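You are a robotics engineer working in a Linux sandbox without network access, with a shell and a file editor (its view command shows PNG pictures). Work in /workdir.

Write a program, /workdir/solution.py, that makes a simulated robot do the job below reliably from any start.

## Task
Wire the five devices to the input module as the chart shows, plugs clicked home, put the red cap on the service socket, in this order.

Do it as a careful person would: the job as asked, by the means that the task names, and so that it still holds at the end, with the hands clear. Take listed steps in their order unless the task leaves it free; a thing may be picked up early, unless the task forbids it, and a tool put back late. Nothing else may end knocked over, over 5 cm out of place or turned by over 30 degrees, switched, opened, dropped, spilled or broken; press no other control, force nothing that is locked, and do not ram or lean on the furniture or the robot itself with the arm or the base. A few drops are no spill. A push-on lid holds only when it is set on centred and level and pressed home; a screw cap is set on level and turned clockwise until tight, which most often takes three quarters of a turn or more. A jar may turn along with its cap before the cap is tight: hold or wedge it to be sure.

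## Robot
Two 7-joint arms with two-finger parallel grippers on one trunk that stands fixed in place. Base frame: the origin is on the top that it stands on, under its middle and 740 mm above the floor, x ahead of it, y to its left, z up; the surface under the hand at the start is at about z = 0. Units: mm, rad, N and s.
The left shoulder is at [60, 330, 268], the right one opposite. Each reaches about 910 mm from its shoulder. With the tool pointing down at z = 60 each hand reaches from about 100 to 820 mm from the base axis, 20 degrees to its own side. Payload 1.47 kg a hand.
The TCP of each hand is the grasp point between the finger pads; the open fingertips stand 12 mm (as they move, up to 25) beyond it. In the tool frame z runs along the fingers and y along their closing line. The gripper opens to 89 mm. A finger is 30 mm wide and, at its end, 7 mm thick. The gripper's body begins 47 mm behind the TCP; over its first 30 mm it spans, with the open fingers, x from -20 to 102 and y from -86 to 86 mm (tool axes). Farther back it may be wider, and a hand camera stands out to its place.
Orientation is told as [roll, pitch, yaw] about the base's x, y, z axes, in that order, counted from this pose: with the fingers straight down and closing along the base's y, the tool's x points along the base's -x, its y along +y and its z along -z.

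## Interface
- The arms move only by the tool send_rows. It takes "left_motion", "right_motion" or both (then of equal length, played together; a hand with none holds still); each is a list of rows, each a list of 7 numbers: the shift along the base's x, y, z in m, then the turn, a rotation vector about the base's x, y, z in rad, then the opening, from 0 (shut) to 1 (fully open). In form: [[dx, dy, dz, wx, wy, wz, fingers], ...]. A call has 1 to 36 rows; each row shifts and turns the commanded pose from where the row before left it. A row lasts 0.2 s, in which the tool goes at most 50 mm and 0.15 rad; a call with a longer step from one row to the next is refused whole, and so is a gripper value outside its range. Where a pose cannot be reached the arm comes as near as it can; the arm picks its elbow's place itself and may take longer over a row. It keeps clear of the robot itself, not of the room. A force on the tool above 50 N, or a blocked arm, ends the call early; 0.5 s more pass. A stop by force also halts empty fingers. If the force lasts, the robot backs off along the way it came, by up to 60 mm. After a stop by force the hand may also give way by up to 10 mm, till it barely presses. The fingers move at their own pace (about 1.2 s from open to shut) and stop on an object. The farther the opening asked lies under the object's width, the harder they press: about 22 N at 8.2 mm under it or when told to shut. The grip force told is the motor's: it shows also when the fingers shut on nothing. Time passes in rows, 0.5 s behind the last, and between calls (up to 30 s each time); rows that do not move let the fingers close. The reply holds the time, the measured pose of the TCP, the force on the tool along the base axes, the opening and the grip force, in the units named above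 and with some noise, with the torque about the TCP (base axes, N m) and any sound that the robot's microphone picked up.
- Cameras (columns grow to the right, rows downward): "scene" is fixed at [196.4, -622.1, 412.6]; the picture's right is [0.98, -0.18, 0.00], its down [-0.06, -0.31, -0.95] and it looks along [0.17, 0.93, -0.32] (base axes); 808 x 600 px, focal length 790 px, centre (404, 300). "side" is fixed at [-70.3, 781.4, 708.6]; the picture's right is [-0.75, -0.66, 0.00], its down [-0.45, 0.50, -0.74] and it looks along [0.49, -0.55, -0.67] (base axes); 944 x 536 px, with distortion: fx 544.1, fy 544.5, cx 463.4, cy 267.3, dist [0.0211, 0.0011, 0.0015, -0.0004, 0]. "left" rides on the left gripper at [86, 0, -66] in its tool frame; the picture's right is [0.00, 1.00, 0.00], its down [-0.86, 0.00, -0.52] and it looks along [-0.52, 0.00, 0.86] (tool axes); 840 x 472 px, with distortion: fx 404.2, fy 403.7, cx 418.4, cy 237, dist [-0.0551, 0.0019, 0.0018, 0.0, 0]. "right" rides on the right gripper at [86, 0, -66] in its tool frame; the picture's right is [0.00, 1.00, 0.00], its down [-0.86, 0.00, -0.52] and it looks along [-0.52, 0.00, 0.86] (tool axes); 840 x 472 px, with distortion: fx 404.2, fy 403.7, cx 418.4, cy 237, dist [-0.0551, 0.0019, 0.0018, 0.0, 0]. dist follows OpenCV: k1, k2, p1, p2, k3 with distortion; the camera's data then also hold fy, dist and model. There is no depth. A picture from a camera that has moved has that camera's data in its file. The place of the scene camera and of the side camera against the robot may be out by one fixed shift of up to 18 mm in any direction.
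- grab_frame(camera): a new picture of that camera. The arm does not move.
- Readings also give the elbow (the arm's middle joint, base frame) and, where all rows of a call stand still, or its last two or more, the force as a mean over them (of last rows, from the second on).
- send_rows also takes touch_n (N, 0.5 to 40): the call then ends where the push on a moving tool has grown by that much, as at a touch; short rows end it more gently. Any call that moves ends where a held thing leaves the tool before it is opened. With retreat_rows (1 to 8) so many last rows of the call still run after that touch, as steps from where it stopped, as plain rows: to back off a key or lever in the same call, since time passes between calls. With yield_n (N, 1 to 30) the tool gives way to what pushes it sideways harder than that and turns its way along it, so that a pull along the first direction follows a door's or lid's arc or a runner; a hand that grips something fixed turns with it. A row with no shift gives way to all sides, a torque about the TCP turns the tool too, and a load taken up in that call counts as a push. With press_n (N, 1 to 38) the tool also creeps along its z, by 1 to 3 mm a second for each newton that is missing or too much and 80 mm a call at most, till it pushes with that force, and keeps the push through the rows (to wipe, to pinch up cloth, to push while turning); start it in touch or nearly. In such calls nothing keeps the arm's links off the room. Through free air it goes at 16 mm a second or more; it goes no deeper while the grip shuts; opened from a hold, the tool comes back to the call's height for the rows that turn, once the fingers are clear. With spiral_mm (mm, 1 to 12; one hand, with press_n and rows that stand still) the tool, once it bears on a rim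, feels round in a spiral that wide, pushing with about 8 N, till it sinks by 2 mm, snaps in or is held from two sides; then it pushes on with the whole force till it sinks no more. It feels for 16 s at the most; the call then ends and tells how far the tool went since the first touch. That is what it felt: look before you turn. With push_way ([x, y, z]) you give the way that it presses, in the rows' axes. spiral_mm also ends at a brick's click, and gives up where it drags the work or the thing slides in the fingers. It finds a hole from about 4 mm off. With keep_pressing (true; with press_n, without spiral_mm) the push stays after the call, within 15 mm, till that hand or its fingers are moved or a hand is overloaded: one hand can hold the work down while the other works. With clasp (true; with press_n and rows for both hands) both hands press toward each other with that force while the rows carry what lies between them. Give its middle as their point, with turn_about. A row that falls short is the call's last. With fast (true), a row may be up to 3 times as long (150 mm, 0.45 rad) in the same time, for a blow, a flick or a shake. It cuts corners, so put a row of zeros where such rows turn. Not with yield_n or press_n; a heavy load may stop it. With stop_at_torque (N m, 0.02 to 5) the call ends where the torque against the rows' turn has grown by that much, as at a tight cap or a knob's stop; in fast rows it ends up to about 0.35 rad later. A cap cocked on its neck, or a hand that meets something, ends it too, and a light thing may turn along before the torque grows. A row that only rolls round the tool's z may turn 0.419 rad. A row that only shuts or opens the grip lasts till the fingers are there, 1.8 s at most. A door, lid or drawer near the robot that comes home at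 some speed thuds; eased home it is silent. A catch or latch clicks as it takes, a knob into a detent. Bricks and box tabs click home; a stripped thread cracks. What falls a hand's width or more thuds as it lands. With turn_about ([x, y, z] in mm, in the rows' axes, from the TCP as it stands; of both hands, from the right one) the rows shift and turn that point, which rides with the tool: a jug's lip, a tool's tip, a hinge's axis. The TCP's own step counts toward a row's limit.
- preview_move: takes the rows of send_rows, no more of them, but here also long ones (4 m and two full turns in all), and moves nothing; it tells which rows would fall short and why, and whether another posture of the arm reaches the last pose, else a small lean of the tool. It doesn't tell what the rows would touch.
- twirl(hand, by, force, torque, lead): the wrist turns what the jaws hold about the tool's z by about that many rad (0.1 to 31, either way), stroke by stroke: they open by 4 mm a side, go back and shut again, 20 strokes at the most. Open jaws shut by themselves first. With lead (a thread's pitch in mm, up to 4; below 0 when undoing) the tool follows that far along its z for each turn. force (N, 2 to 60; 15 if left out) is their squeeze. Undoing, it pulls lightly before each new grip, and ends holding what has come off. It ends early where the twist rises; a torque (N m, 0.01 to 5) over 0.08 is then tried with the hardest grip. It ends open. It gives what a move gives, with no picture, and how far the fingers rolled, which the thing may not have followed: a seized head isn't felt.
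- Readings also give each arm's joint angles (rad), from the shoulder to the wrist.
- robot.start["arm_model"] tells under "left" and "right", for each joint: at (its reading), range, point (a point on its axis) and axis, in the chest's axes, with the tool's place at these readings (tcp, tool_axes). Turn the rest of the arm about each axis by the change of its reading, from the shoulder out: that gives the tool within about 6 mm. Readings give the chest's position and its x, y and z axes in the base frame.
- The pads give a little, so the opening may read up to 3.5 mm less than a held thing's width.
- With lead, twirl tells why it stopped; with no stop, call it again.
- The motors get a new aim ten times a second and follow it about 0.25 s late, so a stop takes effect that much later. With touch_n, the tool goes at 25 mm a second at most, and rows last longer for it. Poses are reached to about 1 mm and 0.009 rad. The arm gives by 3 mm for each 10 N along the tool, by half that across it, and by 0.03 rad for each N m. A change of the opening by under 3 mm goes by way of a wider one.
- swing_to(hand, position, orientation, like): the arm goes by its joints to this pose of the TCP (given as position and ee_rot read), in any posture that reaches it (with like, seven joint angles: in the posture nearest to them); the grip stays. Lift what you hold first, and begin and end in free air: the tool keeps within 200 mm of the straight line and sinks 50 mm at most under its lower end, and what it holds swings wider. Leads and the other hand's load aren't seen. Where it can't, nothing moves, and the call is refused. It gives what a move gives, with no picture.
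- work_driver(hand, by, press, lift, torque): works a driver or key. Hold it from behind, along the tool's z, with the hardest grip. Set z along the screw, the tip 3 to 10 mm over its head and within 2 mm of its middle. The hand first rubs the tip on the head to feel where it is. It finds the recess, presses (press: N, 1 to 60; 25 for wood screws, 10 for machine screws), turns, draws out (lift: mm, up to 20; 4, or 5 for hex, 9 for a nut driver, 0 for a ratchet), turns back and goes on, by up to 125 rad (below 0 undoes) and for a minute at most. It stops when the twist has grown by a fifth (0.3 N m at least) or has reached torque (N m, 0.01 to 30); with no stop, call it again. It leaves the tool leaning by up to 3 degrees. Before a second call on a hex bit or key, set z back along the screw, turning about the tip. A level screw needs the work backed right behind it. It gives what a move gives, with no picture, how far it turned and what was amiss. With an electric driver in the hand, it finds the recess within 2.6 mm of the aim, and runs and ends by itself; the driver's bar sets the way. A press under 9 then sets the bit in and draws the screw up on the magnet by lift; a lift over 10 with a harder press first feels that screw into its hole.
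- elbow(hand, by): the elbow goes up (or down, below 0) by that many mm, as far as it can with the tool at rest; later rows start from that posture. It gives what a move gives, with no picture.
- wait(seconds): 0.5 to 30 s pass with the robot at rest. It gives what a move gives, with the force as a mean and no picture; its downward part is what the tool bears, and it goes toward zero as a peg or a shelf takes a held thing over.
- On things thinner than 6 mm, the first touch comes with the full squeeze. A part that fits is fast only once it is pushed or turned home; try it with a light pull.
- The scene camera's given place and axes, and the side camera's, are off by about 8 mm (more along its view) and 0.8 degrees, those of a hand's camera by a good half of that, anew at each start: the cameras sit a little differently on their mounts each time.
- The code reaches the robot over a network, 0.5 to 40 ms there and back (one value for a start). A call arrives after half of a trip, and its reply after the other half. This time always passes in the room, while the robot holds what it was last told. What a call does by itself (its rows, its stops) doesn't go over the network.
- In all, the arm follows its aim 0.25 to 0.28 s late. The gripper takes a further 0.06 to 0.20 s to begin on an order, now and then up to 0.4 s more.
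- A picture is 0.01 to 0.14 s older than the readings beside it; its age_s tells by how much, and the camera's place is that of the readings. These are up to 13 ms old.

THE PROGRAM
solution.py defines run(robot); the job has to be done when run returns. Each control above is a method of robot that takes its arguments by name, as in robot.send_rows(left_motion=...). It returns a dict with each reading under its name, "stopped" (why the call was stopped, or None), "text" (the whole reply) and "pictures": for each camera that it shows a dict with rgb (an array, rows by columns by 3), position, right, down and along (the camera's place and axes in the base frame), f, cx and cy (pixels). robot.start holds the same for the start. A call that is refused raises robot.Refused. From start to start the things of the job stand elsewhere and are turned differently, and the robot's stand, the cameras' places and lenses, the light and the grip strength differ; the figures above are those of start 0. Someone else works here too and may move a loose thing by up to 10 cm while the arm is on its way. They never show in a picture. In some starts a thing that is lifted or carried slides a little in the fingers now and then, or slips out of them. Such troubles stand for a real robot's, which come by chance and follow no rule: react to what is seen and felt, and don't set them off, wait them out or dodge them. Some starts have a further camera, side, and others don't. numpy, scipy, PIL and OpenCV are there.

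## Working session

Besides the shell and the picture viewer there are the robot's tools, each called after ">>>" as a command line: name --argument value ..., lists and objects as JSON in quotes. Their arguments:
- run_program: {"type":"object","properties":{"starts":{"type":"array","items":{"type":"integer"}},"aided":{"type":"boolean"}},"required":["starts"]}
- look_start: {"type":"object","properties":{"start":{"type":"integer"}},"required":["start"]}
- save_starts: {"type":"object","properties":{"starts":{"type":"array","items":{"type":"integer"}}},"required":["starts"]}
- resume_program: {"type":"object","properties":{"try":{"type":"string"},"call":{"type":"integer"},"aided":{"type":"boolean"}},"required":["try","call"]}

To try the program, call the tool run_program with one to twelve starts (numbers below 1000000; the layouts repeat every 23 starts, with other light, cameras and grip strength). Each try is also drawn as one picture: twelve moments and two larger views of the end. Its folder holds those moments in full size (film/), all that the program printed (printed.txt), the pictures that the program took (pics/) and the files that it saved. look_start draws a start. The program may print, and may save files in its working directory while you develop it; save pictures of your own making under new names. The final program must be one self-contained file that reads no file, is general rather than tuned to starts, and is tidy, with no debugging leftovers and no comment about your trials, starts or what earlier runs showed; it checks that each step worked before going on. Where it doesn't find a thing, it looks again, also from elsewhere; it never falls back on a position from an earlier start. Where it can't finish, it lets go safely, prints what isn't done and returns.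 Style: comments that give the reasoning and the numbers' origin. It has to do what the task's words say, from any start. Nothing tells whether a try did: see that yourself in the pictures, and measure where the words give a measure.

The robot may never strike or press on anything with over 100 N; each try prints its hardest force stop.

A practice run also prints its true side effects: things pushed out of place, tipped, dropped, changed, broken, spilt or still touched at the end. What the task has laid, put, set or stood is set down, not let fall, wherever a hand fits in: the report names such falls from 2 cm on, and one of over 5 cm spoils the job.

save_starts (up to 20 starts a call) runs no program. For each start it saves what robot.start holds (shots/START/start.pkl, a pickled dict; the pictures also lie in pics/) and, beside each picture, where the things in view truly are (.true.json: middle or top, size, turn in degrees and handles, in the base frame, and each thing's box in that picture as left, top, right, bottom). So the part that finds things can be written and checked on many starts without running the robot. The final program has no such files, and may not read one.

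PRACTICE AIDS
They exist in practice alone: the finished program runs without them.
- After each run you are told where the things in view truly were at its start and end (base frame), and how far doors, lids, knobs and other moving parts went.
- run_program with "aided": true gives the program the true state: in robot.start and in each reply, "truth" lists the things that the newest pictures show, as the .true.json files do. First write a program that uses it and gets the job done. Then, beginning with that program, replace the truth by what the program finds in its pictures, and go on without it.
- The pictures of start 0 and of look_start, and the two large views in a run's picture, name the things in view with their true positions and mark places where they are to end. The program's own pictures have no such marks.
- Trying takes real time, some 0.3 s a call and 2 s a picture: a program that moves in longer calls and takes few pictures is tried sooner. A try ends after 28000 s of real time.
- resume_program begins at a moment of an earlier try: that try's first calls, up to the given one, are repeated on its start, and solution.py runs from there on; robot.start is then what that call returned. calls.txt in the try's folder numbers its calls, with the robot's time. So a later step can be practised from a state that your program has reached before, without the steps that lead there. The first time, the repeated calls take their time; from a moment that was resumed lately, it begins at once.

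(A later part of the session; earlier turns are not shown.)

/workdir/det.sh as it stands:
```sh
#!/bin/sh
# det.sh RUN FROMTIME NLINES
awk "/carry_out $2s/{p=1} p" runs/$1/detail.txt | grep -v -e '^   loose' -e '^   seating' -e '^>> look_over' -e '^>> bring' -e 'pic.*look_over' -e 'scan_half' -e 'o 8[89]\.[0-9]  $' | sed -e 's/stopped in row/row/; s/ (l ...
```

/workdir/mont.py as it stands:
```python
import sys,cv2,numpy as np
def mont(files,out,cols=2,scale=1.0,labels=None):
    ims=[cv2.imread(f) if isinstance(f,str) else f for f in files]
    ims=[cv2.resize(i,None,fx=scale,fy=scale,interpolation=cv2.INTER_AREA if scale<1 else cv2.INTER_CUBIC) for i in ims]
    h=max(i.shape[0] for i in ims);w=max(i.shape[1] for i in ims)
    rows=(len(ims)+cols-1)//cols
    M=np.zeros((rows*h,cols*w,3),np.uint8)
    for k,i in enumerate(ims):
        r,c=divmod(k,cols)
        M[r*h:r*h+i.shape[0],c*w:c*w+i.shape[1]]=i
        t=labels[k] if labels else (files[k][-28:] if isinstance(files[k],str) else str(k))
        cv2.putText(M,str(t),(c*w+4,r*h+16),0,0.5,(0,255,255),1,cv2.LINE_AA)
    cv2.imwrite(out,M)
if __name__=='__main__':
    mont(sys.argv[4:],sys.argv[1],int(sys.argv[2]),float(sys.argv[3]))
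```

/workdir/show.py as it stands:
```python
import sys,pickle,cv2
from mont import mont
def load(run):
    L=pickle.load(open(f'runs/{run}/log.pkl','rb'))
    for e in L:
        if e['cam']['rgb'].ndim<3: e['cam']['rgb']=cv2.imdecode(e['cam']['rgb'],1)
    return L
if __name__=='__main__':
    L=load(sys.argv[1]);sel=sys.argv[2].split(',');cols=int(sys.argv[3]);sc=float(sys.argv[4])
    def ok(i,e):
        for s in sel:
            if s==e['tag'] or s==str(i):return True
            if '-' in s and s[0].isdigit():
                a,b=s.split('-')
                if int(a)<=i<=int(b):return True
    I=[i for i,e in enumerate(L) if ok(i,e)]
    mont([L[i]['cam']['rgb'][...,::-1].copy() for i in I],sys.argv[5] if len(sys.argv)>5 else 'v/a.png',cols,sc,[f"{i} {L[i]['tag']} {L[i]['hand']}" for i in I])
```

>>> run_program --starts '[0,2,3,5,6,7,9,11,14,18,15]' --aided true

```text
start 0: the program ran to its end; ended at 677 s after 360 calls; force stops 1, the hardest at 50 N; side effects: none; picture: runs/018_start0/film.png
truly, at the start (base frame, mm): yellow lead middle [182.0, 536.0, 3.0]; yellow plug middle [307.0, 546.0, 8.0], turned -106.0 degrees; yellow plug middle [282.0, 461.0, 8.0], turned -106.0 degrees; orange lead middle [260.0, 314.0, 4.0]; orange plug middle [380.0, 350.0, 8.0], turned -89.0 degrees; orange plug middle [373.0, 271.0, 8.0], turned -93.0 degrees; purple lead middle [260.0, 340.0, 3.0]; purple plug middle [362.0, 401.0, 8.0], turned -80.0 degrees; purple plug middle [390.0, 316.0, 8.0], turned -85.0 degrees; black lead middle [155.0, 177.0, 3.0]; black plug middle [272.0, 221.0, 8.0], turned -90.0 degrees; black plug middle [272.0, 134.0, 8.0], turned -90.0 degrees; blue lead middle [248.0, -7.0, 3.0]; blue plug middle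 [372.0, 5.0, 8.0], turned -105.0 degrees; blue plug middle [349.0, -80.0, 8.0], turned -105.0 degrees; service socket middle [452.0, 250.0, 90.0], turned -90.0 degrees
truly, at the end (base frame, mm): yellow lead middle [305.0, 444.0, 24.0]; yellow plug middle [413.0, 540.0, 46.0], turned -90.0 degrees; yellow plug middle [412.0, 350.0, 46.0], turned -90.0 degrees; orange lead middle [312.0, 182.0, 29.0]; orange plug middle [412.0, 300.0, 46.0], turned -90.0 degrees; orange plug middle [412.0, 60.0, 46.0], turned -90.0 degrees; purple lead middle [307.0, 351.0, 23.0]; purple plug middle [412.0, 450.0, 46.0], turned -89.0 degrees; purple plug middle [413.0, 250.0, 45.0], turned -90.0 degrees; black lead middle [310.0, 90.0, 24.0]; black plug middle [412.0, 200.0, 45.0], turned -90.0 degrees; black plug middle [412.0, -20.0, 46.0], turned -90.0 degrees; blue lead middle [317.0, 25.0, 24.0]; blue plug middle [412.0, 150.0, 45.0], turned -90.0 degrees; blue plug middle [412.0, -100.0, 45.0], turned -90.0 degrees; service socket middle [452.0, 250.0, 90.0], turned -90.0 degrees
Setback: stopped in row 7 (left hand): the force on the tool passed its limit at 50 N (the readings are from a
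Setback: the plug does not go into VOYANT.
All ten plugs are home and the cap is on.
cpu 165 MB 311 min 24

start 2: the program ran to its end; ended at 593 s after 336 calls; force stops 0; side effects: none; picture: runs/018_start2/film.png
truly, at the start (base frame, mm): yellow lead middle [257.0, 429.0, 3.0]; yellow plug middle [382.0, 425.0, 8.0], turned -113.0 degrees; yellow plug middle [348.0, 344.0, 8.0], turned -113.0 degrees; orange lead middle [237.0, 157.0, 4.0]; orange plug middle [358.0, 193.0, 8.0], turned -89.0 degrees; orange plug middle [350.0, 111.0, 8.0], turned -96.0 degrees; purple lead middle [259.0, 191.0, 3.0]; purple plug middle [371.0, 240.0, 8.0], turned -95.0 degrees; purple plug middle [380.0, 150.0, 8.0], turned -86.0 degrees; black lead middle [177.0, -30.0, 3.0]; black plug middle [298.0, 1.0, 8.0], turned -96.0 degrees; black plug middle [289.0, -86.0, 8.0], turned -96.0 degrees; blue lead middle [185.0, -176.0, 3.0]; blue plug middle [309.0, -178.0, 8.0], turned -112.0 degrees; blue plug middle [277.0, -259.0, 8.0], turned -111.0 degrees; service socket middle [452.0, 100.0, 90.0], turned -90.0 degrees
truly, at the end (base frame, mm): yellow lead middle [306.0, 294.0, 24.0]; yellow plug middle [412.0, 390.0, 46.0], turned -90.0 degrees; yellow plug middle [412.0, 200.0, 45.0], turned -90.0 degrees; orange lead middle [313.0, 31.0, 27.0]; orange plug middle [413.0, 150.0, 45.0], turned -90.0 degrees; orange plug middle [412.0, -90.0, 45.0], turned -90.0 degrees; purple lead middle [307.0, 200.0, 23.0]; purple plug middle [413.0, 300.0, 45.0], turned -90.0 degrees; purple plug middle [412.0, 100.0, 45.0], turned -90.0 degrees; black lead middle [310.0, -60.0, 24.0]; black plug middle [412.0, 50.0, 45.0], turned -90.0 degrees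; black plug middle [412.0, -171.0, 46.0], turned -89.0 degrees; blue lead middle [316.0, -126.0, 26.0]; blue plug middle [412.0, 0.0, 45.0], turned -90.0 degrees; blue plug middle [412.0, -250.0, 45.0], turned -90.0 degrees; service socket middle [452.0, 100.0, 90.0], turned -90.0 degrees
Setback: stopped in row 7 (right hand): the held thing left the tool; the commanded pose is now the measured o
All ten plugs are home and the cap is on.
cpu 146 MB 315 min 19

start 3: the program ran to its end; ended at 531 s after 294 calls; force stops 0; side effects: none; picture: runs/018_start3/film.png
truly, at the start (base frame, mm): yellow lead middle [253.0, 343.0, 3.0]; yellow plug middle [363.0, 402.0, 8.0], turned -83.0 degrees; yellow plug middle [374.0, 314.0, 8.0], turned -83.0 degrees; orange lead middle [251.0, 28.0, 3.0]; orange plug middle [342.0, 114.0, 8.0], turned -67.0 degrees; orange plug middle [376.0, 33.0, 8.0], turned -67.0 degrees; purple lead middle [229.0, 243.0, 3.0]; purple plug middle [352.0, 265.0, 8.0], turned -100.0 degrees; purple plug middle [336.0, 178.0, 8.0], turned -100.0 degrees; black lead middle [229.0, -83.0, 3.0]; black plug middle [338.0, -21.0, 8.0], turned -81.0 degrees; black plug middle [351.0, -108.0, 8.0], turned -81.0 degrees; blue lead middle [176.0, -126.0, 5.0]; blue plug middle [296.0, -161.0, 8.0], turned -128.0 degrees; blue plug middle [243.0, -231.0, 8.0], turned -127.0 degrees; service socket middle [452.0, 100.0, 90.0], turned -90.0 degrees
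truly, at the end (base frame, mm): yellow lead middle [305.0, 293.0, 24.0]; yellow plug middle [412.0, 390.0, 45.0], turned -90.0 degrees; yellow plug middle [412.0, 200.0, 46.0], turned -90.0 degrees; orange lead middle [313.0, 30.0, 27.0]; orange plug middle [412.0, 150.0, 46.0], turned -90.0 degrees; orange plug middle [412.0, -90.0, 46.0], turned -90.0 degrees; purple lead middle [306.0, 199.0, 25.0]; purple plug middle [412.0, 300.0, 46.0], turned -90.0 degrees; purple plug middle [412.0, 100.0, 45.0], turned -90.0 degrees; black lead middle [313.0, -66.0, 32.0]; black plug middle [412.0, 50.0, 46.0], turned -89.0 degrees; black plug middle [412.0, -170.0, 46.0], turned -90.0 degrees; blue lead middle [325.0, -112.0, 31.0]; blue plug middle [412.0, -250.0, 45.0], turned -90.0 degrees; blue plug middle [412.0, 0.0, 46.0], turned -90.0 degrees; service socket middle [452.0, 100.0, 90.0], turned -90.0 degrees
All ten plugs are home and the cap is on.
cpu 119 MB 310 min 19

start 5: the program ran to its end; ended at 516 s after 310 calls; force stops 0; side effects: none; picture: runs/018_start5/film.png
truly, at the start (base frame, mm): yellow lead middle [218.0, 411.0, 3.0]; yellow plug middle [342.0, 401.0, 8.0], turned -115.0 degrees; yellow plug middle [305.0, 322.0, 8.0], turned -115.0 degrees; orange lead middle [242.0, 26.0, 3.0]; orange plug middle [339.0, 106.0, 8.0], turned -71.0 degrees; orange plug middle [367.0, 22.0, 8.0], turned -71.0 degrees; purple lead middle [230.0, 250.0, 3.0]; purple plug middle [353.0, 273.0, 8.0], turned -100.0 degrees; purple plug middle [337.0, 186.0, 8.0], turned -100.0 degrees; black lead middle [252.0, -92.0, 3.0]; black plug middle [364.0, -36.0, 8.0], turned -84.0 degrees; black plug middle [373.0, -124.0, 8.0],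 turned -84.0 degrees; blue lead middle [165.0, -203.0, 3.0]; blue plug middle [282.0, -162.0, 8.0], turned -91.0 degrees; blue plug middle [281.0, -250.0, 8.0], turned -91.0 degrees; service socket middle [452.0, 100.0, 90.0], turned -90.0 degrees
truly, at the end (base frame, mm): yellow lead middle [305.0, 294.0, 24.0]; yellow plug middle [412.0, 390.0, 45.0], turned -90.0 degrees; yellow plug middle [412.0, 200.0, 45.0], turned -90.0 degrees; orange lead middle [313.0, 32.0, 21.0]; orange plug middle [412.0, 150.0, 45.0], turned -90.0 degrees; orange plug middle [412.0, -89.0, 44.0], turned -93.0 degrees; purple lead middle [307.0, 200.0, 23.0]; purple plug middle [412.0, 300.0, 45.0], turned -90.0 degrees; purple plug middle [412.0, 100.0, 45.0], turned -90.0 degrees; black lead middle [310.0, -60.0, 23.0]; black plug middle [412.0, 50.0, 45.0], turned -90.0 degrees; black plug middle [412.0, -170.0, 45.0], turned -90.0 degrees; blue lead middle [314.0, -127.0, 26.0]; blue plug middle [412.0, 0.0, 45.0], turned -89.0 degrees; blue plug middle [412.0, -250.0, 44.0], turned -90.0 degrees; service socket middle [452.0, 100.0, 90.0], turned -90.0 degrees
Setback: something is in the fingers' way to the black plug.
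All ten plugs are home and the cap is on.
cpu 122 MB 312 min 18

start 6: the program ran to its end; ended at 847 s after 564 calls; force stops 0; side effects: fm service/cap tipped; picture: runs/018_start6/film.png
truly, at the start (base frame, mm): yellow lead middle [238.0, 323.0, 3.0]; yellow plug middle [323.0, 415.0, 8.0], turned -64.0 degrees; yellow plug middle [362.0, 336.0, 8.0], turned -64.0 degrees; orange lead middle [219.0, 79.0, 4.0]; orange plug middle [343.0, 110.0, 8.0], turned -93.0 degrees; orange plug middle [327.0, 24.0, 8.0], turned -96.0 degrees; purple lead middle [257.0, 131.0, 3.0]; purple plug middle [378.0, 162.0, 8.0], turned -96.0 degrees; purple plug middle [369.0, 75.0, 8.0], turned -96.0 degrees; black lead middle [225.0, -88.0, 3.0]; black plug middle [338.0, -35.0, 8.0], turned -86.0 degrees; black plug middle [345.0, -122.0, 8.0], turned -86.0 degrees; blue lead middle [256.0, -295.0, 3.0]; blue plug middle [338.0, -200.0, 8.0], turned -61.0 degrees; blue plug middle [380.0, -277.0, 8.0], turned -61.0 degrees; service socket middle [452.0, 100.0, 90.0], turned -90.0 degrees
truly, at the end (base frame, mm): yellow lead middle [305.0, 293.0, 25.0]; yellow plug middle [412.0, 390.0, 45.0], turned -90.0 degrees; yellow plug middle [412.0, 200.0, 46.0], turned -90.0 degrees; orange lead middle [312.0, 31.0, 29.0]; orange plug middle [412.0, 150.0, 45.0], turned -90.0 degrees; orange plug middle [412.0, -90.0, 46.0], turned -90.0 degrees; purple lead middle [307.0, 201.0, 24.0]; purple plug middle [412.0, 300.0, 46.0], turned -90.0 degrees; purple plug middle [412.0, 100.0, 45.0], turned -90.0 degrees; black lead middle [310.0, -59.0, 24.0]; black plug middle [412.0, 50.0, 46.0], turned -90.0 degrees; black plug middle [412.0, -170.0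, 46.0], turned -90.0 degrees; blue lead middle [315.0, -125.0, 30.0]; blue plug middle [412.0, 0.0, 46.0], turned -90.0 degrees; blue plug middle [412.0, -250.0, 46.0], turned -90.0 degrees; service socket middle [452.0, 100.0, 90.0], turned -90.0 degrees
Setback: the fingers missed the cap.
Setback: the cap is no longer where it was.
Setback: something is in the fingers' way to the blue plug.
Setback: something is in the fingers' way to the black plug.
Setback: the cap is nowhere to be seen.
Setback: the cap is nowhere to be seen.
Setback: the cap is nowhere to be seen.
Setback: the cap is nowhere to be seen.
Setback: the cap is nowhere to be seen.
Setback: the cap is nowhere to be seen.
Not done: the cap on the service socket.
cpu 178 MB 399 min 29

start 7: the program ran to its end; ended at 617 s after 346 calls; force stops 0; side effects: none; picture: runs/018_start7/film.png
truly, at the start (base frame, mm): yellow lead middle [193.0, 214.0, 4.0]; yellow plug middle [294.0, 287.0, 8.0], turned -74.0 degrees; yellow plug middle [317.0, 203.0, 8.0], turned -75.0 degrees; orange lead middle [205.0, -25.0, 3.0]; orange plug middle [326.0, 7.0, 8.0], turned -96.0 degrees; orange plug middle [317.0, -81.0, 8.0], turned -96.0 degrees; purple lead middle [231.0, 142.0, 4.0]; purple plug middle [355.0, 148.0, 8.0], turned -108.0 degrees; purple plug middle [328.0, 64.0, 8.0], turned -109.0 degrees; black lead middle [206.0, -187.0, 3.0]; black plug middle [320.0, -137.0, 8.0], turned -87.0 degrees; black plug middle [325.0, -224.0, 8.0], turned -87.0 degrees; blue lead middle [228.0, -316.0, 3.0]; blue plug middle [346.0, -277.0, 8.0], turned -93.0 degrees; blue plug middle [342.0, -365.0, 8.0], turned -93.0 degrees; service socket middle [452.0, 0.0, 90.0], turned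 -90.0 degrees
truly, at the end (base frame, mm): yellow lead middle [306.0, 196.0, 24.0]; yellow plug middle [413.0, 290.0, 45.0], turned -90.0 degrees; yellow plug middle [413.0, 100.0, 45.0], turned -90.0 degrees; orange lead middle [313.0, -70.0, 25.0]; orange plug middle [412.0, 50.0, 45.0], turned -90.0 degrees; orange plug middle [412.0, -190.0, 45.0], turned -90.0 degrees; purple lead middle [309.0, 103.0, 26.0]; purple plug middle [412.0, 200.0, 46.0], turned -90.0 degrees; purple plug middle [412.0, 0.0, 45.0], turned -90.0 degrees; black lead middle [310.0, -159.0, 24.0]; black plug middle [412.0, -50.0, 46.0], turned -90.0 degrees; black plug middle [412.0, -270.0, 46.0], turned -90.0 degrees; blue lead middle [314.0, -227.0, 29.0]; blue plug middle [412.0, -100.0, 45.0], turned -89.0 degrees; blue plug middle [412.0, -350.0, 45.0], turned -90.0 degrees; service socket middle [452.0, 0.0, 90.0], turned -90.0 degrees
All ten plugs are home and the cap is on.
cpu 140 MB 312 min 21

start 9: the program ran to its end; ended at 764 s after 435 calls; force stops 0; side effects: none; picture: runs/018_start9/film.png
truly, at the start (base frame, mm): yellow lead middle [255.0, 398.0, 3.0]; yellow plug middle [376.0, 431.0, 8.0], turned -95.0 degrees; yellow plug middle [367.0, 343.0, 8.0], turned -95.0 degrees; orange lead middle [265.0, 79.0, 3.0]; orange plug middle [381.0, 125.0, 8.0], turned -89.0 degrees; orange plug middle [382.0, 37.0, 8.0], turned -89.0 degrees; purple lead middle [219.0, 241.0, 3.0]; purple plug middle [339.0, 275.0, 8.0], turned -95.0 degrees; purple plug middle [331.0, 188.0, 8.0], turned -95.0 degrees; black lead middle [183.0, -41.0, 3.0]; black plug middle [304.0, -10.0, 8.0], turned -96.0 degrees; black plug middle [294.0, -97.0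, 8.0], turned -96.0 degrees; blue lead middle [262.0, -255.0, 3.0]; blue plug middle [379.0, -208.0, 8.0], turned -91.0 degrees; blue plug middle [377.0, -298.0, 8.0], turned -84.0 degrees; service socket middle [452.0, 100.0, 90.0], turned -90.0 degrees
truly, at the end (base frame, mm): yellow lead middle [305.0, 294.0, 24.0]; yellow plug middle [412.0, 390.0, 45.0], turned -90.0 degrees; yellow plug middle [412.0, 200.0, 45.0], turned -90.0 degrees; orange lead middle [314.0, 31.0, 20.0]; orange plug middle [412.0, 150.0, 44.0], turned -90.0 degrees; orange plug middle [412.0, -90.0, 45.0], turned -90.0 degrees; purple lead middle [307.0, 202.0, 22.0]; purple plug middle [412.0, 300.0, 45.0], turned -90.0 degrees; purple plug middle [411.0, 101.0, 43.0], turned -91.0 degrees; black lead middle [309.0, -58.0, 22.0]; black plug middle [412.0, 50.0, 46.0], turned -90.0 degrees; black plug middle [411.0, -169.0, 45.0], turned -93.0 degrees; blue lead middle [370.0, -35.0, 23.0]; blue plug middle [405.0, -107.0, 8.0], turned -164.0 degrees; blue plug middle [292.0, 57.0, 9.0], turned 164.0 degrees; service socket middle [452.0, 100.0, 90.0], turned -90.0 degrees
Setback: the fingers missed the cap.
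Setback: the fingers missed the cap.
Setback: the fingers missed the cap.
Setback: the cap does not go on.
Setback: the cap is no longer where it was.
The plug in PORTE is not quite home.
The plug in X5 is not quite home.
Setback: the fingers missed the cap.
Setback: the fingers missed the cap.
Setback: the fingers missed the cap.
Setback: the cap does not go on.
Not done: the blue plug in X5, the blue plug in PORTE, the cap on the service socket.
cpu 134 MB 352 min 27

start 11: the program ran to its end; ended at 516 s after 301 calls; force stops 0; side effects: none; picture: runs/018_start11/film.png
truly, at the start (base frame, mm): yellow lead middle [250.0, 512.0, 4.0]; yellow plug middle [357.0, 578.0, 8.0], turned -74.0 degrees; yellow plug middle [370.0, 506.0, 8.0], turned -77.0 degrees; orange lead middle [213.0, 223.0, 5.0]; orange plug middle [327.0, 274.0, 8.0], turned -85.0 degrees; orange plug middle [333.0, 188.0, 8.0], turned -88.0 degrees; purple lead middle [263.0, 448.0, 4.0]; purple plug middle [382.0, 441.0, 8.0], turned -116.0 degrees; purple plug middle [359.0, 360.0, 8.0], turned -114.0 degrees; black lead middle [245.0, 139.0, 3.0]; black plug middle [369.0, 128.0, 8.0], turned -116.0 degrees; black plug middle [331.0, 49.0, 8.0], turned -116.0 degrees; blue lead middle [207.0, -91.0, 3.0]; blue plug middle [302.0, -10.0, 8.0], turned -70.0 degrees; blue plug middle [332.0, -93.0, 8.0], turned -70.0 degrees; service socket middle [452.0, 250.0, 90.0], turned -90.0 degrees
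truly, at the end (base frame, mm): yellow lead middle [306.0, 444.0, 24.0]; yellow plug middle [413.0, 540.0, 45.0], turned -90.0 degrees; yellow plug middle [412.0, 350.0, 46.0], turned -90.0 degrees; orange lead middle [313.0, 180.0, 25.0]; orange plug middle [412.0, 300.0, 45.0], turned -90.0 degrees; orange plug middle [412.0, 60.0, 45.0], turned -90.0 degrees; purple lead middle [306.0, 350.0, 27.0]; purple plug middle [413.0, 450.0, 46.0], turned -90.0 degrees; purple plug middle [413.0, 250.0, 45.0], turned -90.0 degrees; black lead middle [310.0, 91.0, 24.0]; black plug middle [412.0, 200.0, 46.0], turned -90.0 degrees; black plug middle [412.0, -20.0, 46.0], turned -90.0 degrees; blue lead middle [314.0, 24.0, 31.0]; blue plug middle [412.0, 150.0, 45.0], turned -90.0 degrees; blue plug middle [412.0, -100.0, 46.0], turned -90.0 degrees; service socket middle [452.0, 250.0, 90.0], turned -90.0 degrees
All ten plugs are home and the cap is on.
cpu 118 MB 315 min 18

start 14: the program ran to its end; ended at 487 s after 267 calls; force stops 0; side effects: none; picture: runs/018_start14/film.png
truly, at the start (base frame, mm): yellow lead middle [208.0, 507.0, 3.0]; yellow plug middle [332.0, 489.0, 8.0], turned -119.0 degrees; yellow plug middle [289.0, 412.0, 8.0], turned -119.0 degrees; orange lead middle [216.0, 191.0, 3.0]; orange plug middle [340.0, 208.0, 8.0], turned -103.0 degrees; orange plug middle [320.0, 122.0, 8.0], turned -103.0 degrees; purple lead middle [246.0, 349.0, 3.0]; purple plug middle [369.0, 372.0, 8.0], turned -100.0 degrees; purple plug middle [353.0, 286.0, 8.0], turned -100.0 degrees; black lead middle [193.0, 59.0, 3.0]; black plug middle [318.0, 71.0, 8.0], turned -105.0 degrees; black plug middle [295.0, -14.0, 8.0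], turned -105.0 degrees; blue lead middle [212.0, -50.0, 3.0]; blue plug middle [335.0, -76.0, 8.0], turned -122.0 degrees; blue plug middle [288.0, -150.0, 8.0], turned -122.0 degrees; service socket middle [452.0, 200.0, 90.0], turned -90.0 degrees
truly, at the end (base frame, mm): yellow lead middle [306.0, 394.0, 25.0]; yellow plug middle [412.0, 490.0, 46.0], turned -90.0 degrees; yellow plug middle [412.0, 300.0, 46.0], turned -90.0 degrees; orange lead middle [313.0, 130.0, 27.0]; orange plug middle [412.0, 250.0, 46.0], turned -90.0 degrees; orange plug middle [412.0, 10.0, 46.0], turned -90.0 degrees; purple lead middle [306.0, 298.0, 26.0]; purple plug middle [413.0, 400.0, 45.0], turned -90.0 degrees; purple plug middle [412.0, 200.0, 46.0], turned -90.0 degrees; black lead middle [310.0, 40.0, 23.0]; black plug middle [413.0, 150.0, 45.0], turned -90.0 degrees; black plug middle [412.0, -70.0, 46.0], turned -90.0 degrees; blue lead middle [315.0, -25.0, 29.0]; blue plug middle [412.0, 100.0, 45.0], turned -90.0 degrees; blue plug middle [412.0, -150.0, 46.0], turned -90.0 degrees; service socket middle [452.0, 200.0, 90.0], turned -90.0 degrees
All ten plugs are home and the cap is on.
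cpu 117 MB 310 min 17

start 18: the program ran to its end; ended at 525 s after 327 calls; force stops 2, the hardest at 50 N; side effects: none; picture: runs/018_start18/film.png
truly, at the start (base frame, mm): yellow lead middle [166.0, 164.0, 3.0]; yellow plug middle [241.0, 264.0, 8.0], turned -58.0 degrees; yellow plug middle [288.0, 189.0, 8.0], turned -58.0 degrees; orange lead middle [212.0, -48.0, 3.0]; orange plug middle [319.0, 17.0, 8.0], turned -79.0 degrees; orange plug middle [335.0, -70.0, 8.0], turned -79.0 degrees; purple lead middle [182.0, 6.0, 4.0]; purple plug middle [296.0, 58.0, 8.0], turned -87.0 degrees; purple plug middle [301.0, -29.0, 8.0], turned -86.0 degrees; black lead middle [211.0, -148.0, 3.0]; black plug middle [331.0, -114.0, 8.0], turned -95.0 degrees; black plug middle [323.0, -202.0, 8.0], turned -95.0 degrees; blue lead middle [261.0, -312.0, 3.0]; blue plug middle [373.0, -257.0, 8.0], turned -84.0 degrees; blue plug middle [382.0, -344.0, 8.0], turned -84.0 degrees; service socket middle [452.0, 0.0, 90.0], turned -90.0 degrees
truly, at the end (base frame, mm): yellow lead middle [305.0, 195.0, 25.0]; yellow plug middle [412.0, 290.0, 46.0], turned -89.0 degrees; yellow plug middle [412.0, 100.0, 46.0], turned -91.0 degrees; orange lead middle [312.0, -69.0, 27.0]; orange plug middle [412.0, 50.0, 45.0], turned -90.0 degrees; orange plug middle [412.0, -190.0, 45.0], turned -91.0 degrees; purple lead middle [306.0, 98.0, 26.0]; purple plug middle [412.0, 200.0, 45.0], turned -90.0 degrees; purple plug middle [412.0, -1.0, 46.0], turned -89.0 degrees; black lead middle [310.0, -160.0, 24.0]; black plug middle [412.0, -50.0, 46.0], turned -90.0 degrees; black plug middle [412.0, -270.0, 46.0], turned -90.0 degrees; blue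 lead middle [314.0, -226.0, 30.0]; blue plug middle [412.0, -100.0, 46.0], turned -89.0 degrees; blue plug middle [412.0, -350.0, 46.0], turned -90.0 degrees; service socket middle [452.0, 0.0, 90.0], turned -90.0 degrees
Setback: something is in the fingers' way to the cap.
Setback: stopped in row 7 (right hand): the force on the tool passed its limit at 50 N (the readings are from 
Setback: stopped in row 7 (right hand): the force on the tool passed its limit at 50 N (the readings are from 
Setback: something is in the fingers' way to the cap.
Setback: something is in the fingers' way to the cap.
Setback: something is in the fingers' way to the cap.
Not done: the cap on the service socket.
cpu 127 MB 310 min 19

start 15: the program ran to its end; ended at 729 s after 408 calls; force stops 0; side effects: none; picture: runs/018_start15/film.png
truly, at the start (base frame, mm): yellow lead middle [160.0, 196.0, 5.0]; yellow plug middle [239.0, 293.0, 8.0], turned -60.0 degrees; yellow plug middle [283.0, 217.0, 8.0], turned -61.0 degrees; orange lead middle [254.0, 76.0, 3.0]; orange plug middle [375.0, 108.0, 8.0], turned -96.0 degrees; orange plug middle [365.0, 20.0, 8.0], turned -96.0 degrees; purple lead middle [252.0, 203.0, 3.0]; purple plug middle [360.0, 266.0, 8.0], turned -80.0 degrees; purple plug middle [375.0, 179.0, 8.0], turned -80.0 degrees; black lead middle [217.0, -31.0, 3.0]; black plug middle [342.0, -22.0, 8.0], turned -106.0 degrees; black plug middle [317.0, -107.0, 8.0], turned -106.0 degrees; blue lead middle [170.0, -175.0, 3.0]; blue plug middle [294.0, -169.0, 8.0], turned -108.0 degrees; blue plug middle [268.0, -252.0, 8.0], turned -108.0 degrees; service socket middle [452.0, 100.0, 90.0], turned -90.0 degrees
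truly, at the end (base frame, mm): yellow lead middle [305.0, 294.0, 25.0]; yellow plug middle [412.0, 390.0, 46.0], turned -90.0 degrees; yellow plug middle [412.0, 200.0, 45.0], turned -90.0 degrees; orange lead middle [313.0, 28.0, 25.0]; orange plug middle [412.0, 150.0, 45.0], turned -91.0 degrees; orange plug middle [412.0, -90.0, 45.0], turned -90.0 degrees; purple lead middle [307.0, 202.0, 23.0]; purple plug middle [412.0, 300.0, 45.0], turned -90.0 degrees; purple plug middle [412.0, 101.0, 45.0], turned -92.0 degrees; black lead middle [310.0, -60.0, 23.0]; black plug middle [412.0, 50.0, 45.0], turned -90.0 degrees; black plug middle [412.0, -170.0, 45.0], turned -90.0 degrees; blue lead middle [314.0, -126.0, 29.0]; blue plug middle [412.0, 0.0, 45.0], turned -90.0 degrees; blue plug middle [412.0, -250.0, 46.0], turned -90.0 degrees; service socket middle [452.0, 100.0, 90.0], turned -90.0 degrees
Setback: something is in the fingers' way to the orange plug.
Setback: something is in the fingers' way to the orange plug.
Setback: something is in the fingers' way to the orange plug.
The plug in X3 is not quite home.
All ten plugs are home and the cap is on.
cpu 180 MB 351 min 24
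```

```bash
cd /workdir; F='s/stopped in row/row/; s/ (left hand)//; s/ (right hand)//; s/{.touch_n.: /T/'; for s in 6 9; do echo == $s; awk '/>> set_cap_aside/{p=1} /choice/{p=0} p' runs/018_start$s/detail.txt | grep -v -e loose -e 'o 8[89]' -e '>> look' -e posture | sed "$F" | cut -c1-130 | head -26; done; echo == 18;  grep '^stock' runs/018_start18/sum.txt; awk '/>> put_cap_on/{p=1} p' runs/018_start18/detail.txt | grep -v -e loose -e 'o 8[89]' -e '>> look' -e posture | sed "$F" | cut -c1-130 | head -22
python3 - <<'E'
from show import *
ims=[];labs=[]
for s in (6,9,18):
    L=load(f'018_start{s}');I=[i for i,e in enumerate(L) if e['tag']=='pick_cap']
    for i in (I[0]-1,I[0],I[0]+1 if s==6 else I[1]): ims.append(L[i]['cam']['rgb'][...,::-1].copy());labs.append(f'{s}:{i}')
mont(ims,'v/a.png',3,.62,labs)
E
```

```text
== 6
>> set_cap_aside 
>> pick_cap 
   r 64.2 [ -99.2 -481.3  331. ] e [-0.1 -1.2  1.2] f [ 0.  -0.4 -0.4] o 0.2  
   pic 15 look_over
   pic 16 look_over
   fit_cap 2 [-149.  -419.6    7.7] 90 0.92 moved [-1.  -0.6  0. ]
   fit_cap 2 [ -53.  -464.     7.7] 90 0.21 moved [-4.  1.  0.]
   fit_cap 2 [-149.  -419.6    7.7] 90 0.92 moved [-0.   0.4 -0. ]
   fit_cap 1 [ -52.4 -501.3    7.7] 90 0.13 moved [-3.4 -7.3 -0. ]
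   r 72.1 [-139.4 -418.1   80.9] e [ 0.3 -1.   0.6] f [-0.5  0.  -0.1] o 30.2  
   pic 17 pick_cap
   fit_cap 3 [-149.1 -419.8    7.7] 90 0.91 moved [-0.1 -0.1 -0. ]
   r 74.7 [-140.5 -416.2   45. ] e [-0.7  1.  -0.3] f [-0.5  0.1 -0.6] o 30.2 T4} 
   r 76.9 [-140.3 -416.9   28.7] e [-0.5  0.3  0.4] f [ 0.8 -0.9  1.1] o 30.2 T4} ['row 7: TOUCH']
   r 78.3 [-140.1 -417.    29. ] e  f [ 0.5 -0.3  0.9] o 16.2  
PRINT Setback: the fingers missed the cap.
>> recover 
   r 79.2 [-140.3 -417.    28.9] e  f [-0.8 -0.5 -0.3] o 25.9  
   r 80.5 [-136.6 -413.6   92.3] e [-0.6 -0.4  1.7] f [ 0.  -0.4 -0.1] o 25.9  
>> set_cap_aside 
>> pick_cap 
   r 82.4 [-100.2 -480.   328.8] e [-1.1  0.1 -1. ] f [-0.6 -0.6 -1.4] o 25.9  
   pic 18 look_over
   pic 19 look_over
   fit_cap 1 [ -19.4 -352.7    7.7] 90 0.0 moved [-3.4  0.3  0. ]
   fit_cap 2 [ -59.6 -342.     7.7] 90 0.13 moved [3.4 2.  0. ]
== 9
>> set_cap_aside 
>> pick_cap 
   r 65.2 [-100.2 -482.4  329.2] e [ 0.4 -2.2 -0.6] f [ 0.1 -0.8 -0.3] o 0.0  
   pic 15 look_over
   pic 16 look_over
   fit_cap 2 [-119.9 -323.9    7.8] 90 0.68 moved [-0.9  0.1  0.1]
   fit_cap 2 [ -55.  -471.5    7.7] 90 0.24 moved [ 3.  -2.5 -0. ]
   fit_cap 2 [-119.9 -323.9    7.8] 90 0.67 moved [-0.9  1.1  0.1]
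   r 73.5 [-120.7 -323.2   80.1] e [-0.8  0.7 -0.3] f [-0.6  0.2 -0.2] o 30.4  
   pic 17 pick_cap
   fit_cap 3 [-119.8 -323.9    7.9] 90 0.66 moved [0.  0.  0.1]
   r 76.0 [-118.1 -323.6   45.7] e [1.7 0.3 0.3] f [-0.4  0.3  0.7] o 30.4 T4} 
   r 78.3 [-120.8 -324.7   28.9] e [-1.  -0.8  0.5] f [ 0.5 -0.3  1.7] o 30.4 T4} ['row 7: TOUCH']
   r 79.4 [-120.8 -324.6   29.2] e  f [-0.8 -0.2  1.4] o 22.5  
PRINT Setback: the fingers missed the cap.
>> recover 
   r 80.5 [-120.5 -324.6   28.7] e  f [ 0.1 -0.4  1.5] o 31.9  
   r 81.9 [-131.5 -324.4   94.8] e [-1.1  0.2  1.1] f [ 0.5  1.4 -0.3] o 31.9  
>> set_cap_aside 
>> pick_cap 
   r 84.1 [ -99.6 -481.6  329.5] e [ 1.  -1.4 -0.3] f [ 0.  -1.  -0.3] o 32.3  
   pic 18 look_over
   pic 19 look_over
   fit_cap 2 [-120.  -323.1    7.7] 90 0.69 moved [-1.  -0.1  0. ]
   fit_cap 2 [ -55.1 -472.1    7.7] 90 0.25 moved [ 1.9 -2.1  0. ]
   fit_cap 2 [-120.  -323.1    7.7] 90 0.69 moved [-1.   0.9 -0. ]
== 18
stock 10 [('ora', 17, {'pur': 160}), ('bla', -114, {'ora': 114})] (5,-407,8 h0 p90 s0.91)
>> put_cap_on 
>> pick_cap 
   pic 65 look_over
   pic 66 look_over
   fit_cap 2 [   4.6 -406.1    7.7] 90 0.97 moved [-2.4  0.9  0. ]
   fit_cap 2 [   4.6 -406.1    7.7] 90 0.97 moved [-1.4 -0.1  0. ]
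   r 468.6 [   4.9 -405.3   84.9] e [0.3 0.8 4.6] f [ 2.4 -1.7  3.8] o 30.8  ['head pan, tilt: [-0.164, 1.117]']
   pic 67 pick_cap
   fit_cap 3 [   4.5 -405.9    7.7] 90 0.97 moved [-0.1  0.2  0. ]
   r 470.2 [   3.4 -406.9   82.8] e [-1.1 -1.  37.5] f [ 0.1 -3.3  2.7] o 30.2 T4} ['head pan, tilt: [-0.164, 1.117]', 'row 3: TOU
PRINT Setback: something is in the fingers' way to the cap.
>> recover 
   r 472.5 [   3.8 -406.1  173.5] e [ 0.4  0.8 -1.5] f [-0.2  1.1  0.5] o 30.6  ['head pan, tilt: [-0.164, 1.117]']
>> put_cap_on 
>> pick_cap 
   r 474.0 [-101.  -382.2  330.4] e [-1.7 -2.5  0.5] f [0.  0.8 0.2] o 30.6  ['head pan, tilt: [-0.164, 1.117]']
   pic 68 look_over
   pic 69 look_over
   fit_cap 2 [   4.5 -406.     7.7] 90 0.97 moved [-2.5  1.   0. ]
   fit_cap 2 [   4.5 -406.     7.7] 90 0.97 moved [-1.5 -0.   0. ]
   r 480.2 [   3.8 -404.9   85.5] e [-0.6  1.1  5.2] f [0.1 0.9 0. ] o 30.5  ['head pan, tilt: [-0.164, 1.117]', 'row 7: the force
PRINT Setback: row 7: the force on the tool passed its limit at 50 N (the readings are from after the stop); the commanded pose is
```

View /workdir/v/a.png

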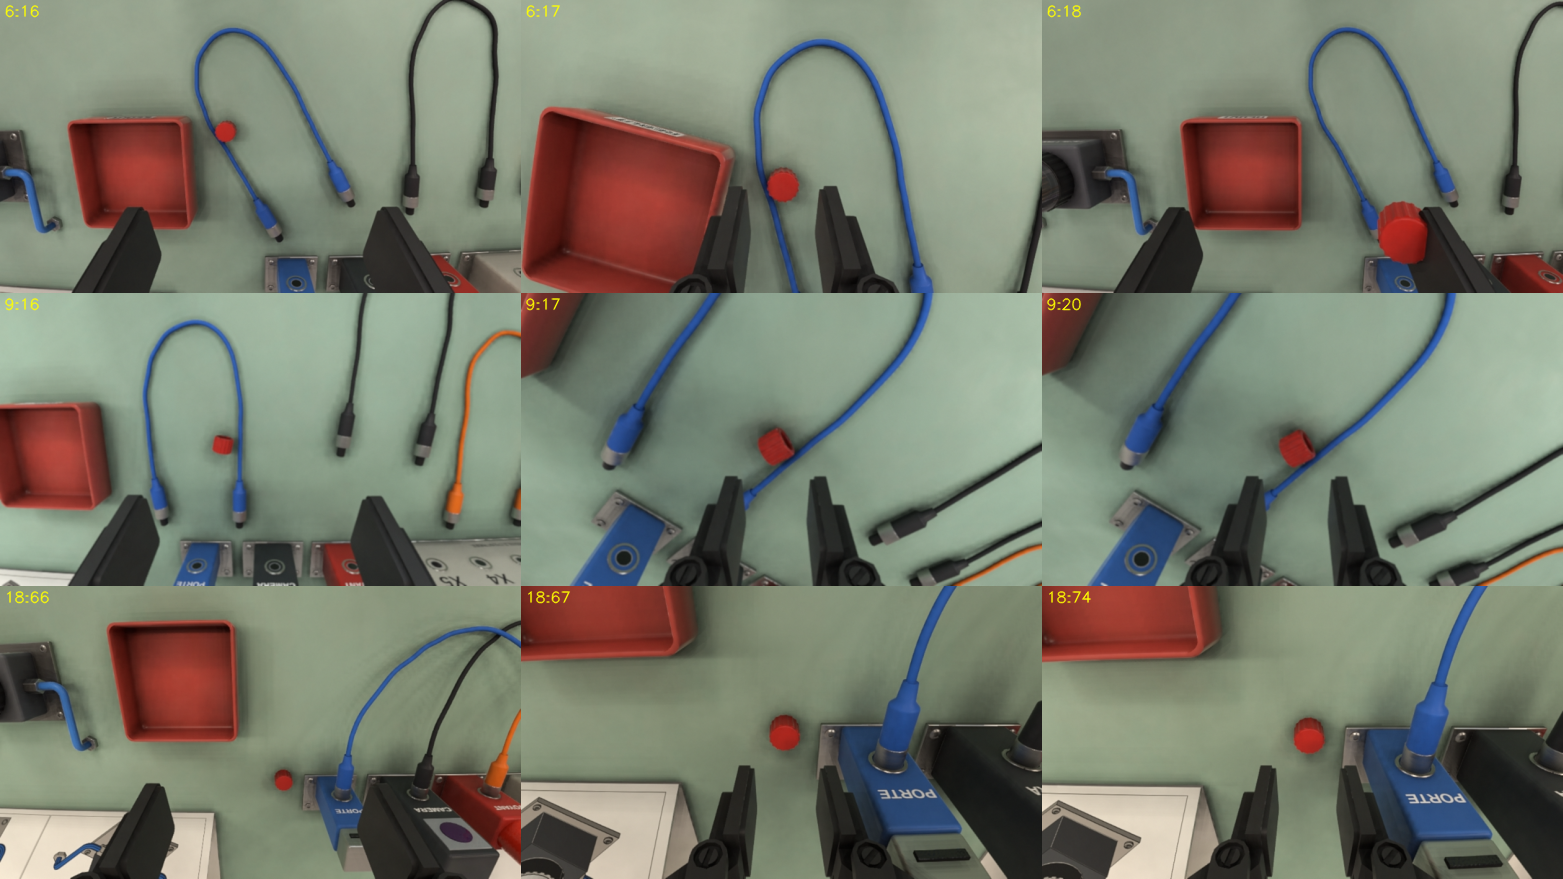

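```bash
cd /workdir && grep -H "^stock" runs/01[578]*/sum.txt | awk '{print $1, $(NF-3), $NF}' | sed 's/runs.//; s/.sum.txt:stock//' | sort -u -k1,1 | tr '\n' ';'; echo; F='s/stopped in row/row/; s/ (left hand)//; s/ (right hand)//; s/{.touch_n.: /T/'; for s in 0 5 15; do echo == $s; grep -B3 -A1 -e Setback -e 'not quite' runs/018_start$s/sum.txt | cut -c1-130; done; grep -B6 'passed its limit' runs/018_start0/detail.txt | sed "$F" | cut -c1-150 | head -8
python3 - <<'E'
import cv2,json,pickle,numpy as np
from mont import mont
ims=[];labs=[]
for s in (20,21,22,4,9,6):
    S=pickle.load(open(f'shots/{s}/start.pkl','rb'));im=S['pictures']['scene']['rgb'][...,::-1]
    ims.append(im[250:,150:750].copy());labs.append(str(s))
mont(ims,'v/a.png',3,.8,labs)
E
```

```text
015_start10 (-94,-297,8 s0.84);017_start1 (-19,-444,8 s0.97);017_start12 (-148,-321,8 s0.91);017_start13 (-27,-463,8 s0.90);017_start15 (-184,-418,8 s0.88);017_start16 (14,-452,6 s0.89);017_start17 (-210,-389,8 s0.89);017_start19 (-45,-427,8 s0.97);017_start8 (-55,-289,8 s0.96);018_start0 (-27,-426,5 s0.93);018_start11 (-79,-394,7 s0.92);018_start14 (-94,-426,8 s0.94);018_start15 (-184,-418,7 s0.90);018_start18 (5,-407,8 s0.91);018_start2 (-91,-376,8 s0.93);018_start3 (-105,-312,8 s0.89);018_start5 (-58,-366,8 s0.88);018_start6 (-149,-420,8 s0.93);018_start7 (-179,-319,8 s0.92);018_start9 (-121,-324,8 s0.55);
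== 0
118s #21 li blue X5 (-58,-245,7 h-15 p-1 s0.99) STAGE 
   lay (-80,-100,8 h0 p0 s0.00)
149s #24 li black CAMERA (-140,-153,7 h-40 p-0 s0.91)  blu16
Setback: stopped in row 7 (left hand): the force on the tool passed its limit at 50 N (the readings are from after the stop); the 
179s #27 lo purple CAPTEUR (-67,151,7 h10 p-0 s0.99)  
--
280s #39 li orange VOYANT (-57,22,8 h-2 p-1 s0.98)  
   held (-51,-190,40 h0 p15 s0.85) nose moved [-1.1  0.6  3. ]
   lay (-80,-220,8 h0 p0 s0.00)
Setback: the plug does not go into VOYANT.
316s #43 li purple X3 (-40,63,8 h-0 p-0 s0.97)  ora13
== 5
362s #54 ri blue X5 (-138,-249,7 h29 p-1 s0.99)  
395s #58 ri black CAMERA (-48,-213,8 h-48 p-2 s0.92)  blu70 ora13
   cost 17.0 gap 20.0 (-3,0,18 h-180 p10 s0.00)
Setback: something is in the fingers' way to the black plug.
411s #61 ri black CAMERA (-49,-213,8 h-48 p-3 s0.95)  blu70 ora14
== 15
405s #54 li purple CAPTEUR (-69,167,8 h27 p-3 s0.99)  yel51
438s #58 li orange X2 (-80,21,8 h25 p-1 s0.79)  pur-15
   cost 3.6 gap 25.0 (-6,-0,20 h-180 p10 s0.00)
Setback: something is in the fingers' way to the orange plug.
459s #61 li blue X5 (-121,-252,9 h28 p-2 s0.99)  
490s #65 li orange X2 (-83,30,8 h32 p-1 s0.82)  pur-9
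   cost 3.6 gap 25.0 (-3,0,17 h180 p3 s0.00)
Setback: something is in the fingers' way to the orange plug.
517s #68 ri orange X2 (-83,32,8 h34 p-1 s0.86)  pur-7
   cost 4.6 gap 25.0 (-14,-0,21 h-180 p10 s0.00)
Setback: something is in the fingers' way to the orange plug.
541s #71 ri black CAMERA (-106,-212,7 h-34 p-2 s0.92)  blu23 ora44
574s #75 ri orange X2 (-95,5,12 h65 p8 s0.95) HOOKED bla156
The plug in X3 is not quite home.
stock 1 [('pur', 0, {'ora': 62})] (-25,-426,7 h0 p90 s0.90)
>> carry_out 149s #24 li black CAMERA (-140,-153,7 h-40 p-0 s0.91)  blu16
>> draw_out 
>> pick 
   l 158.8 [-147.4 -144.8   77.6] e [-0.3  2.1 -0.9] f [ 1.  -0.2 -0.1] o 24.6  
   pic 24 pick
   l 161.2 [-147.4 -146.8   43.8] e [-0.2  0.3  0.3] f [0.3 0.4 0. ] o 24.6 T4} 
   l 163.3 [-145.5 -146.9   26.8] e [1.7 0.2 0.3] f [-0.6 -0.2  1.4] o 24.6 T4} ['row 7: the force on the tool passed its limit at 50 N (the readings 
PRINT Setback: row 7: the force on the tool passed its limit at 50 N (the readings are from after the stop); the commanded pose is now the measured on
```

View /workdir/v/a.png

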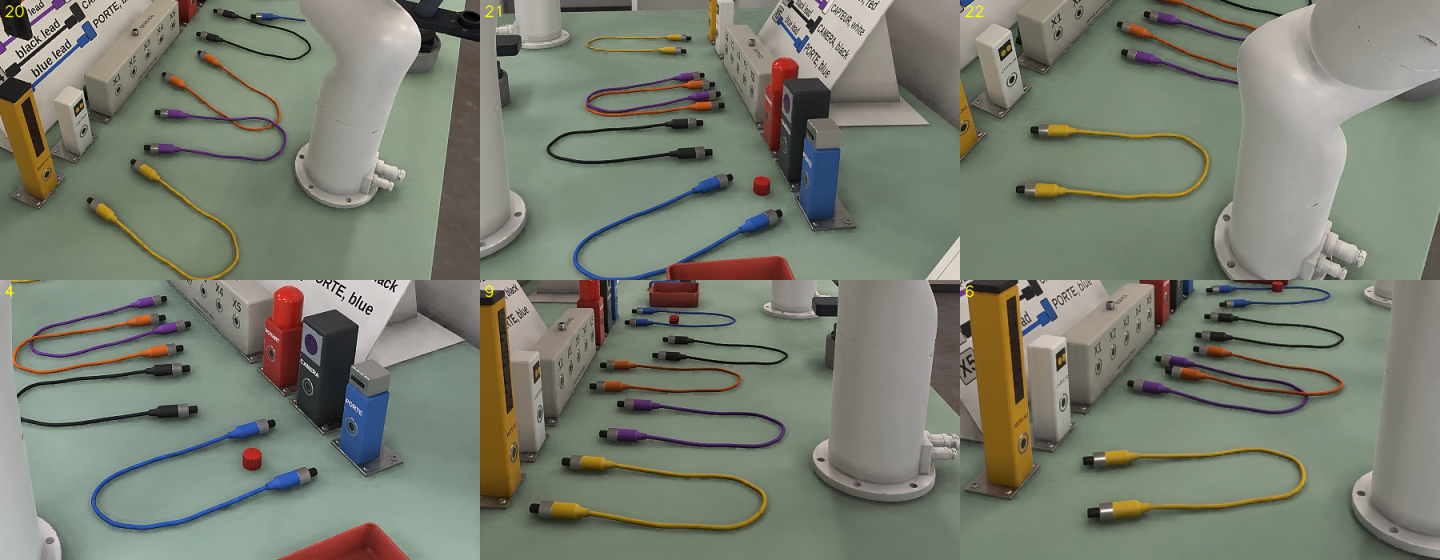

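```bash
cd /workdir && ./det.sh 018_start15 438 9 | cut -c1-120; ./det.sh 018_start0 280 18 | cut -c1-150; python3 - <<'E'
from show import *
ims=[];labs=[]
for s,I in ((15,(57,58,74)),(5,(57,58,61)),(0,(39,40,41))):
    L=load(f'018_start{s}')
    for i in I: ims.append(L[i]['cam']['rgb'][...,::-1].copy());labs.append(f'{s}:{i}')
mont(ims,'v/a.png',3,.62,labs)
E
```

```text
>> carry_out 438s #58 li orange X2 (-80,21,8 h25 p-1 s0.79)  pur-15
>> draw_out 
>> pick    cost 3.6 gap 25.0 (-6,-0,20 h-180 p10 s0.00)
   l 444.9 [-89.5  18.3  79.8] e [-1.4  1.3  1.5] f [ 0.   0.8 -0.5] o 24.8  
   pic 58 pick
   l 447.4 [-85.7  15.7  44.4] e [ 2.5 -1.4  1.1] f [ 1.2 -0.2  2.9] o 25.2 T4} 
   l 449.1 [-86.2  17.5  38.5] e [ 2.   0.4 12.2] f [-0.7  0.   2.3] o 25.2 T4} ['row 6: TOUCH']
PRINT Setback: something is in the fingers' way to the orange plug.
>> recover 
>> carry_out 280s #39 li orange VOYANT (-57,22,8 h-2 p-1 s0.98)  
>> draw_out 
>> pick 
   l 289.7 [-63.9  22.   78.6] e [ 1.7 -0.7  0.3] f [-0.2  0.  -0.2] o 24.8  
   pic 39 pick
   l 292.1 [-64.8  21.9  43.5] e [ 0.9 -0.7  0.2] f [ 0.3  0.2 -0.1] o 24.8 T4} 
   l 294.1 [-65.2  23.9  26.8] e [0.5 1.3 0.5] f [ 0.8  0.4 -0.3] o 24.8 T4} 
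   l 295.2 [-65.1  23.9  26.9] e  f [ 0.3 -0.2  0.5] o 15.6  
>> plug_in 
   l 299.1 [ -59.1 -190.1   62.6] e [-0.3 -0.1 -1.1] f [-0.7 -0.3 -0.2] o 15.6  
   pic 40 plug_in
   held (-51,-190,40 h0 p15 s0.85) nose moved [-1.1  0.6  3. ]
PRINT    held (-51,-190,40 h0 p15 s0.85) nose moved [-1.1  0.6  3. ]
>> lay_down    lay (-80,-220,8 h0 p0 s0.00)
   l 301.3 [ -93.6 -220.1   76. ] e [-0.2 -0.1  0.3] f [-0.1 -0.9 -0.5] o 15.6  
>> put_down 
   l 302.4 [ -88.6 -220.6   41.6] e [-0.2 -0.6  0.3] f [0.3 0.1 0.6] o 15.6  
   l 303.9 [ -88.5 -220.    33.6] e [-0.1  0.   6.3] f [ 0.8 -0.7  0.8] o 15.6 T4} ['row 5: TOUCH']
```

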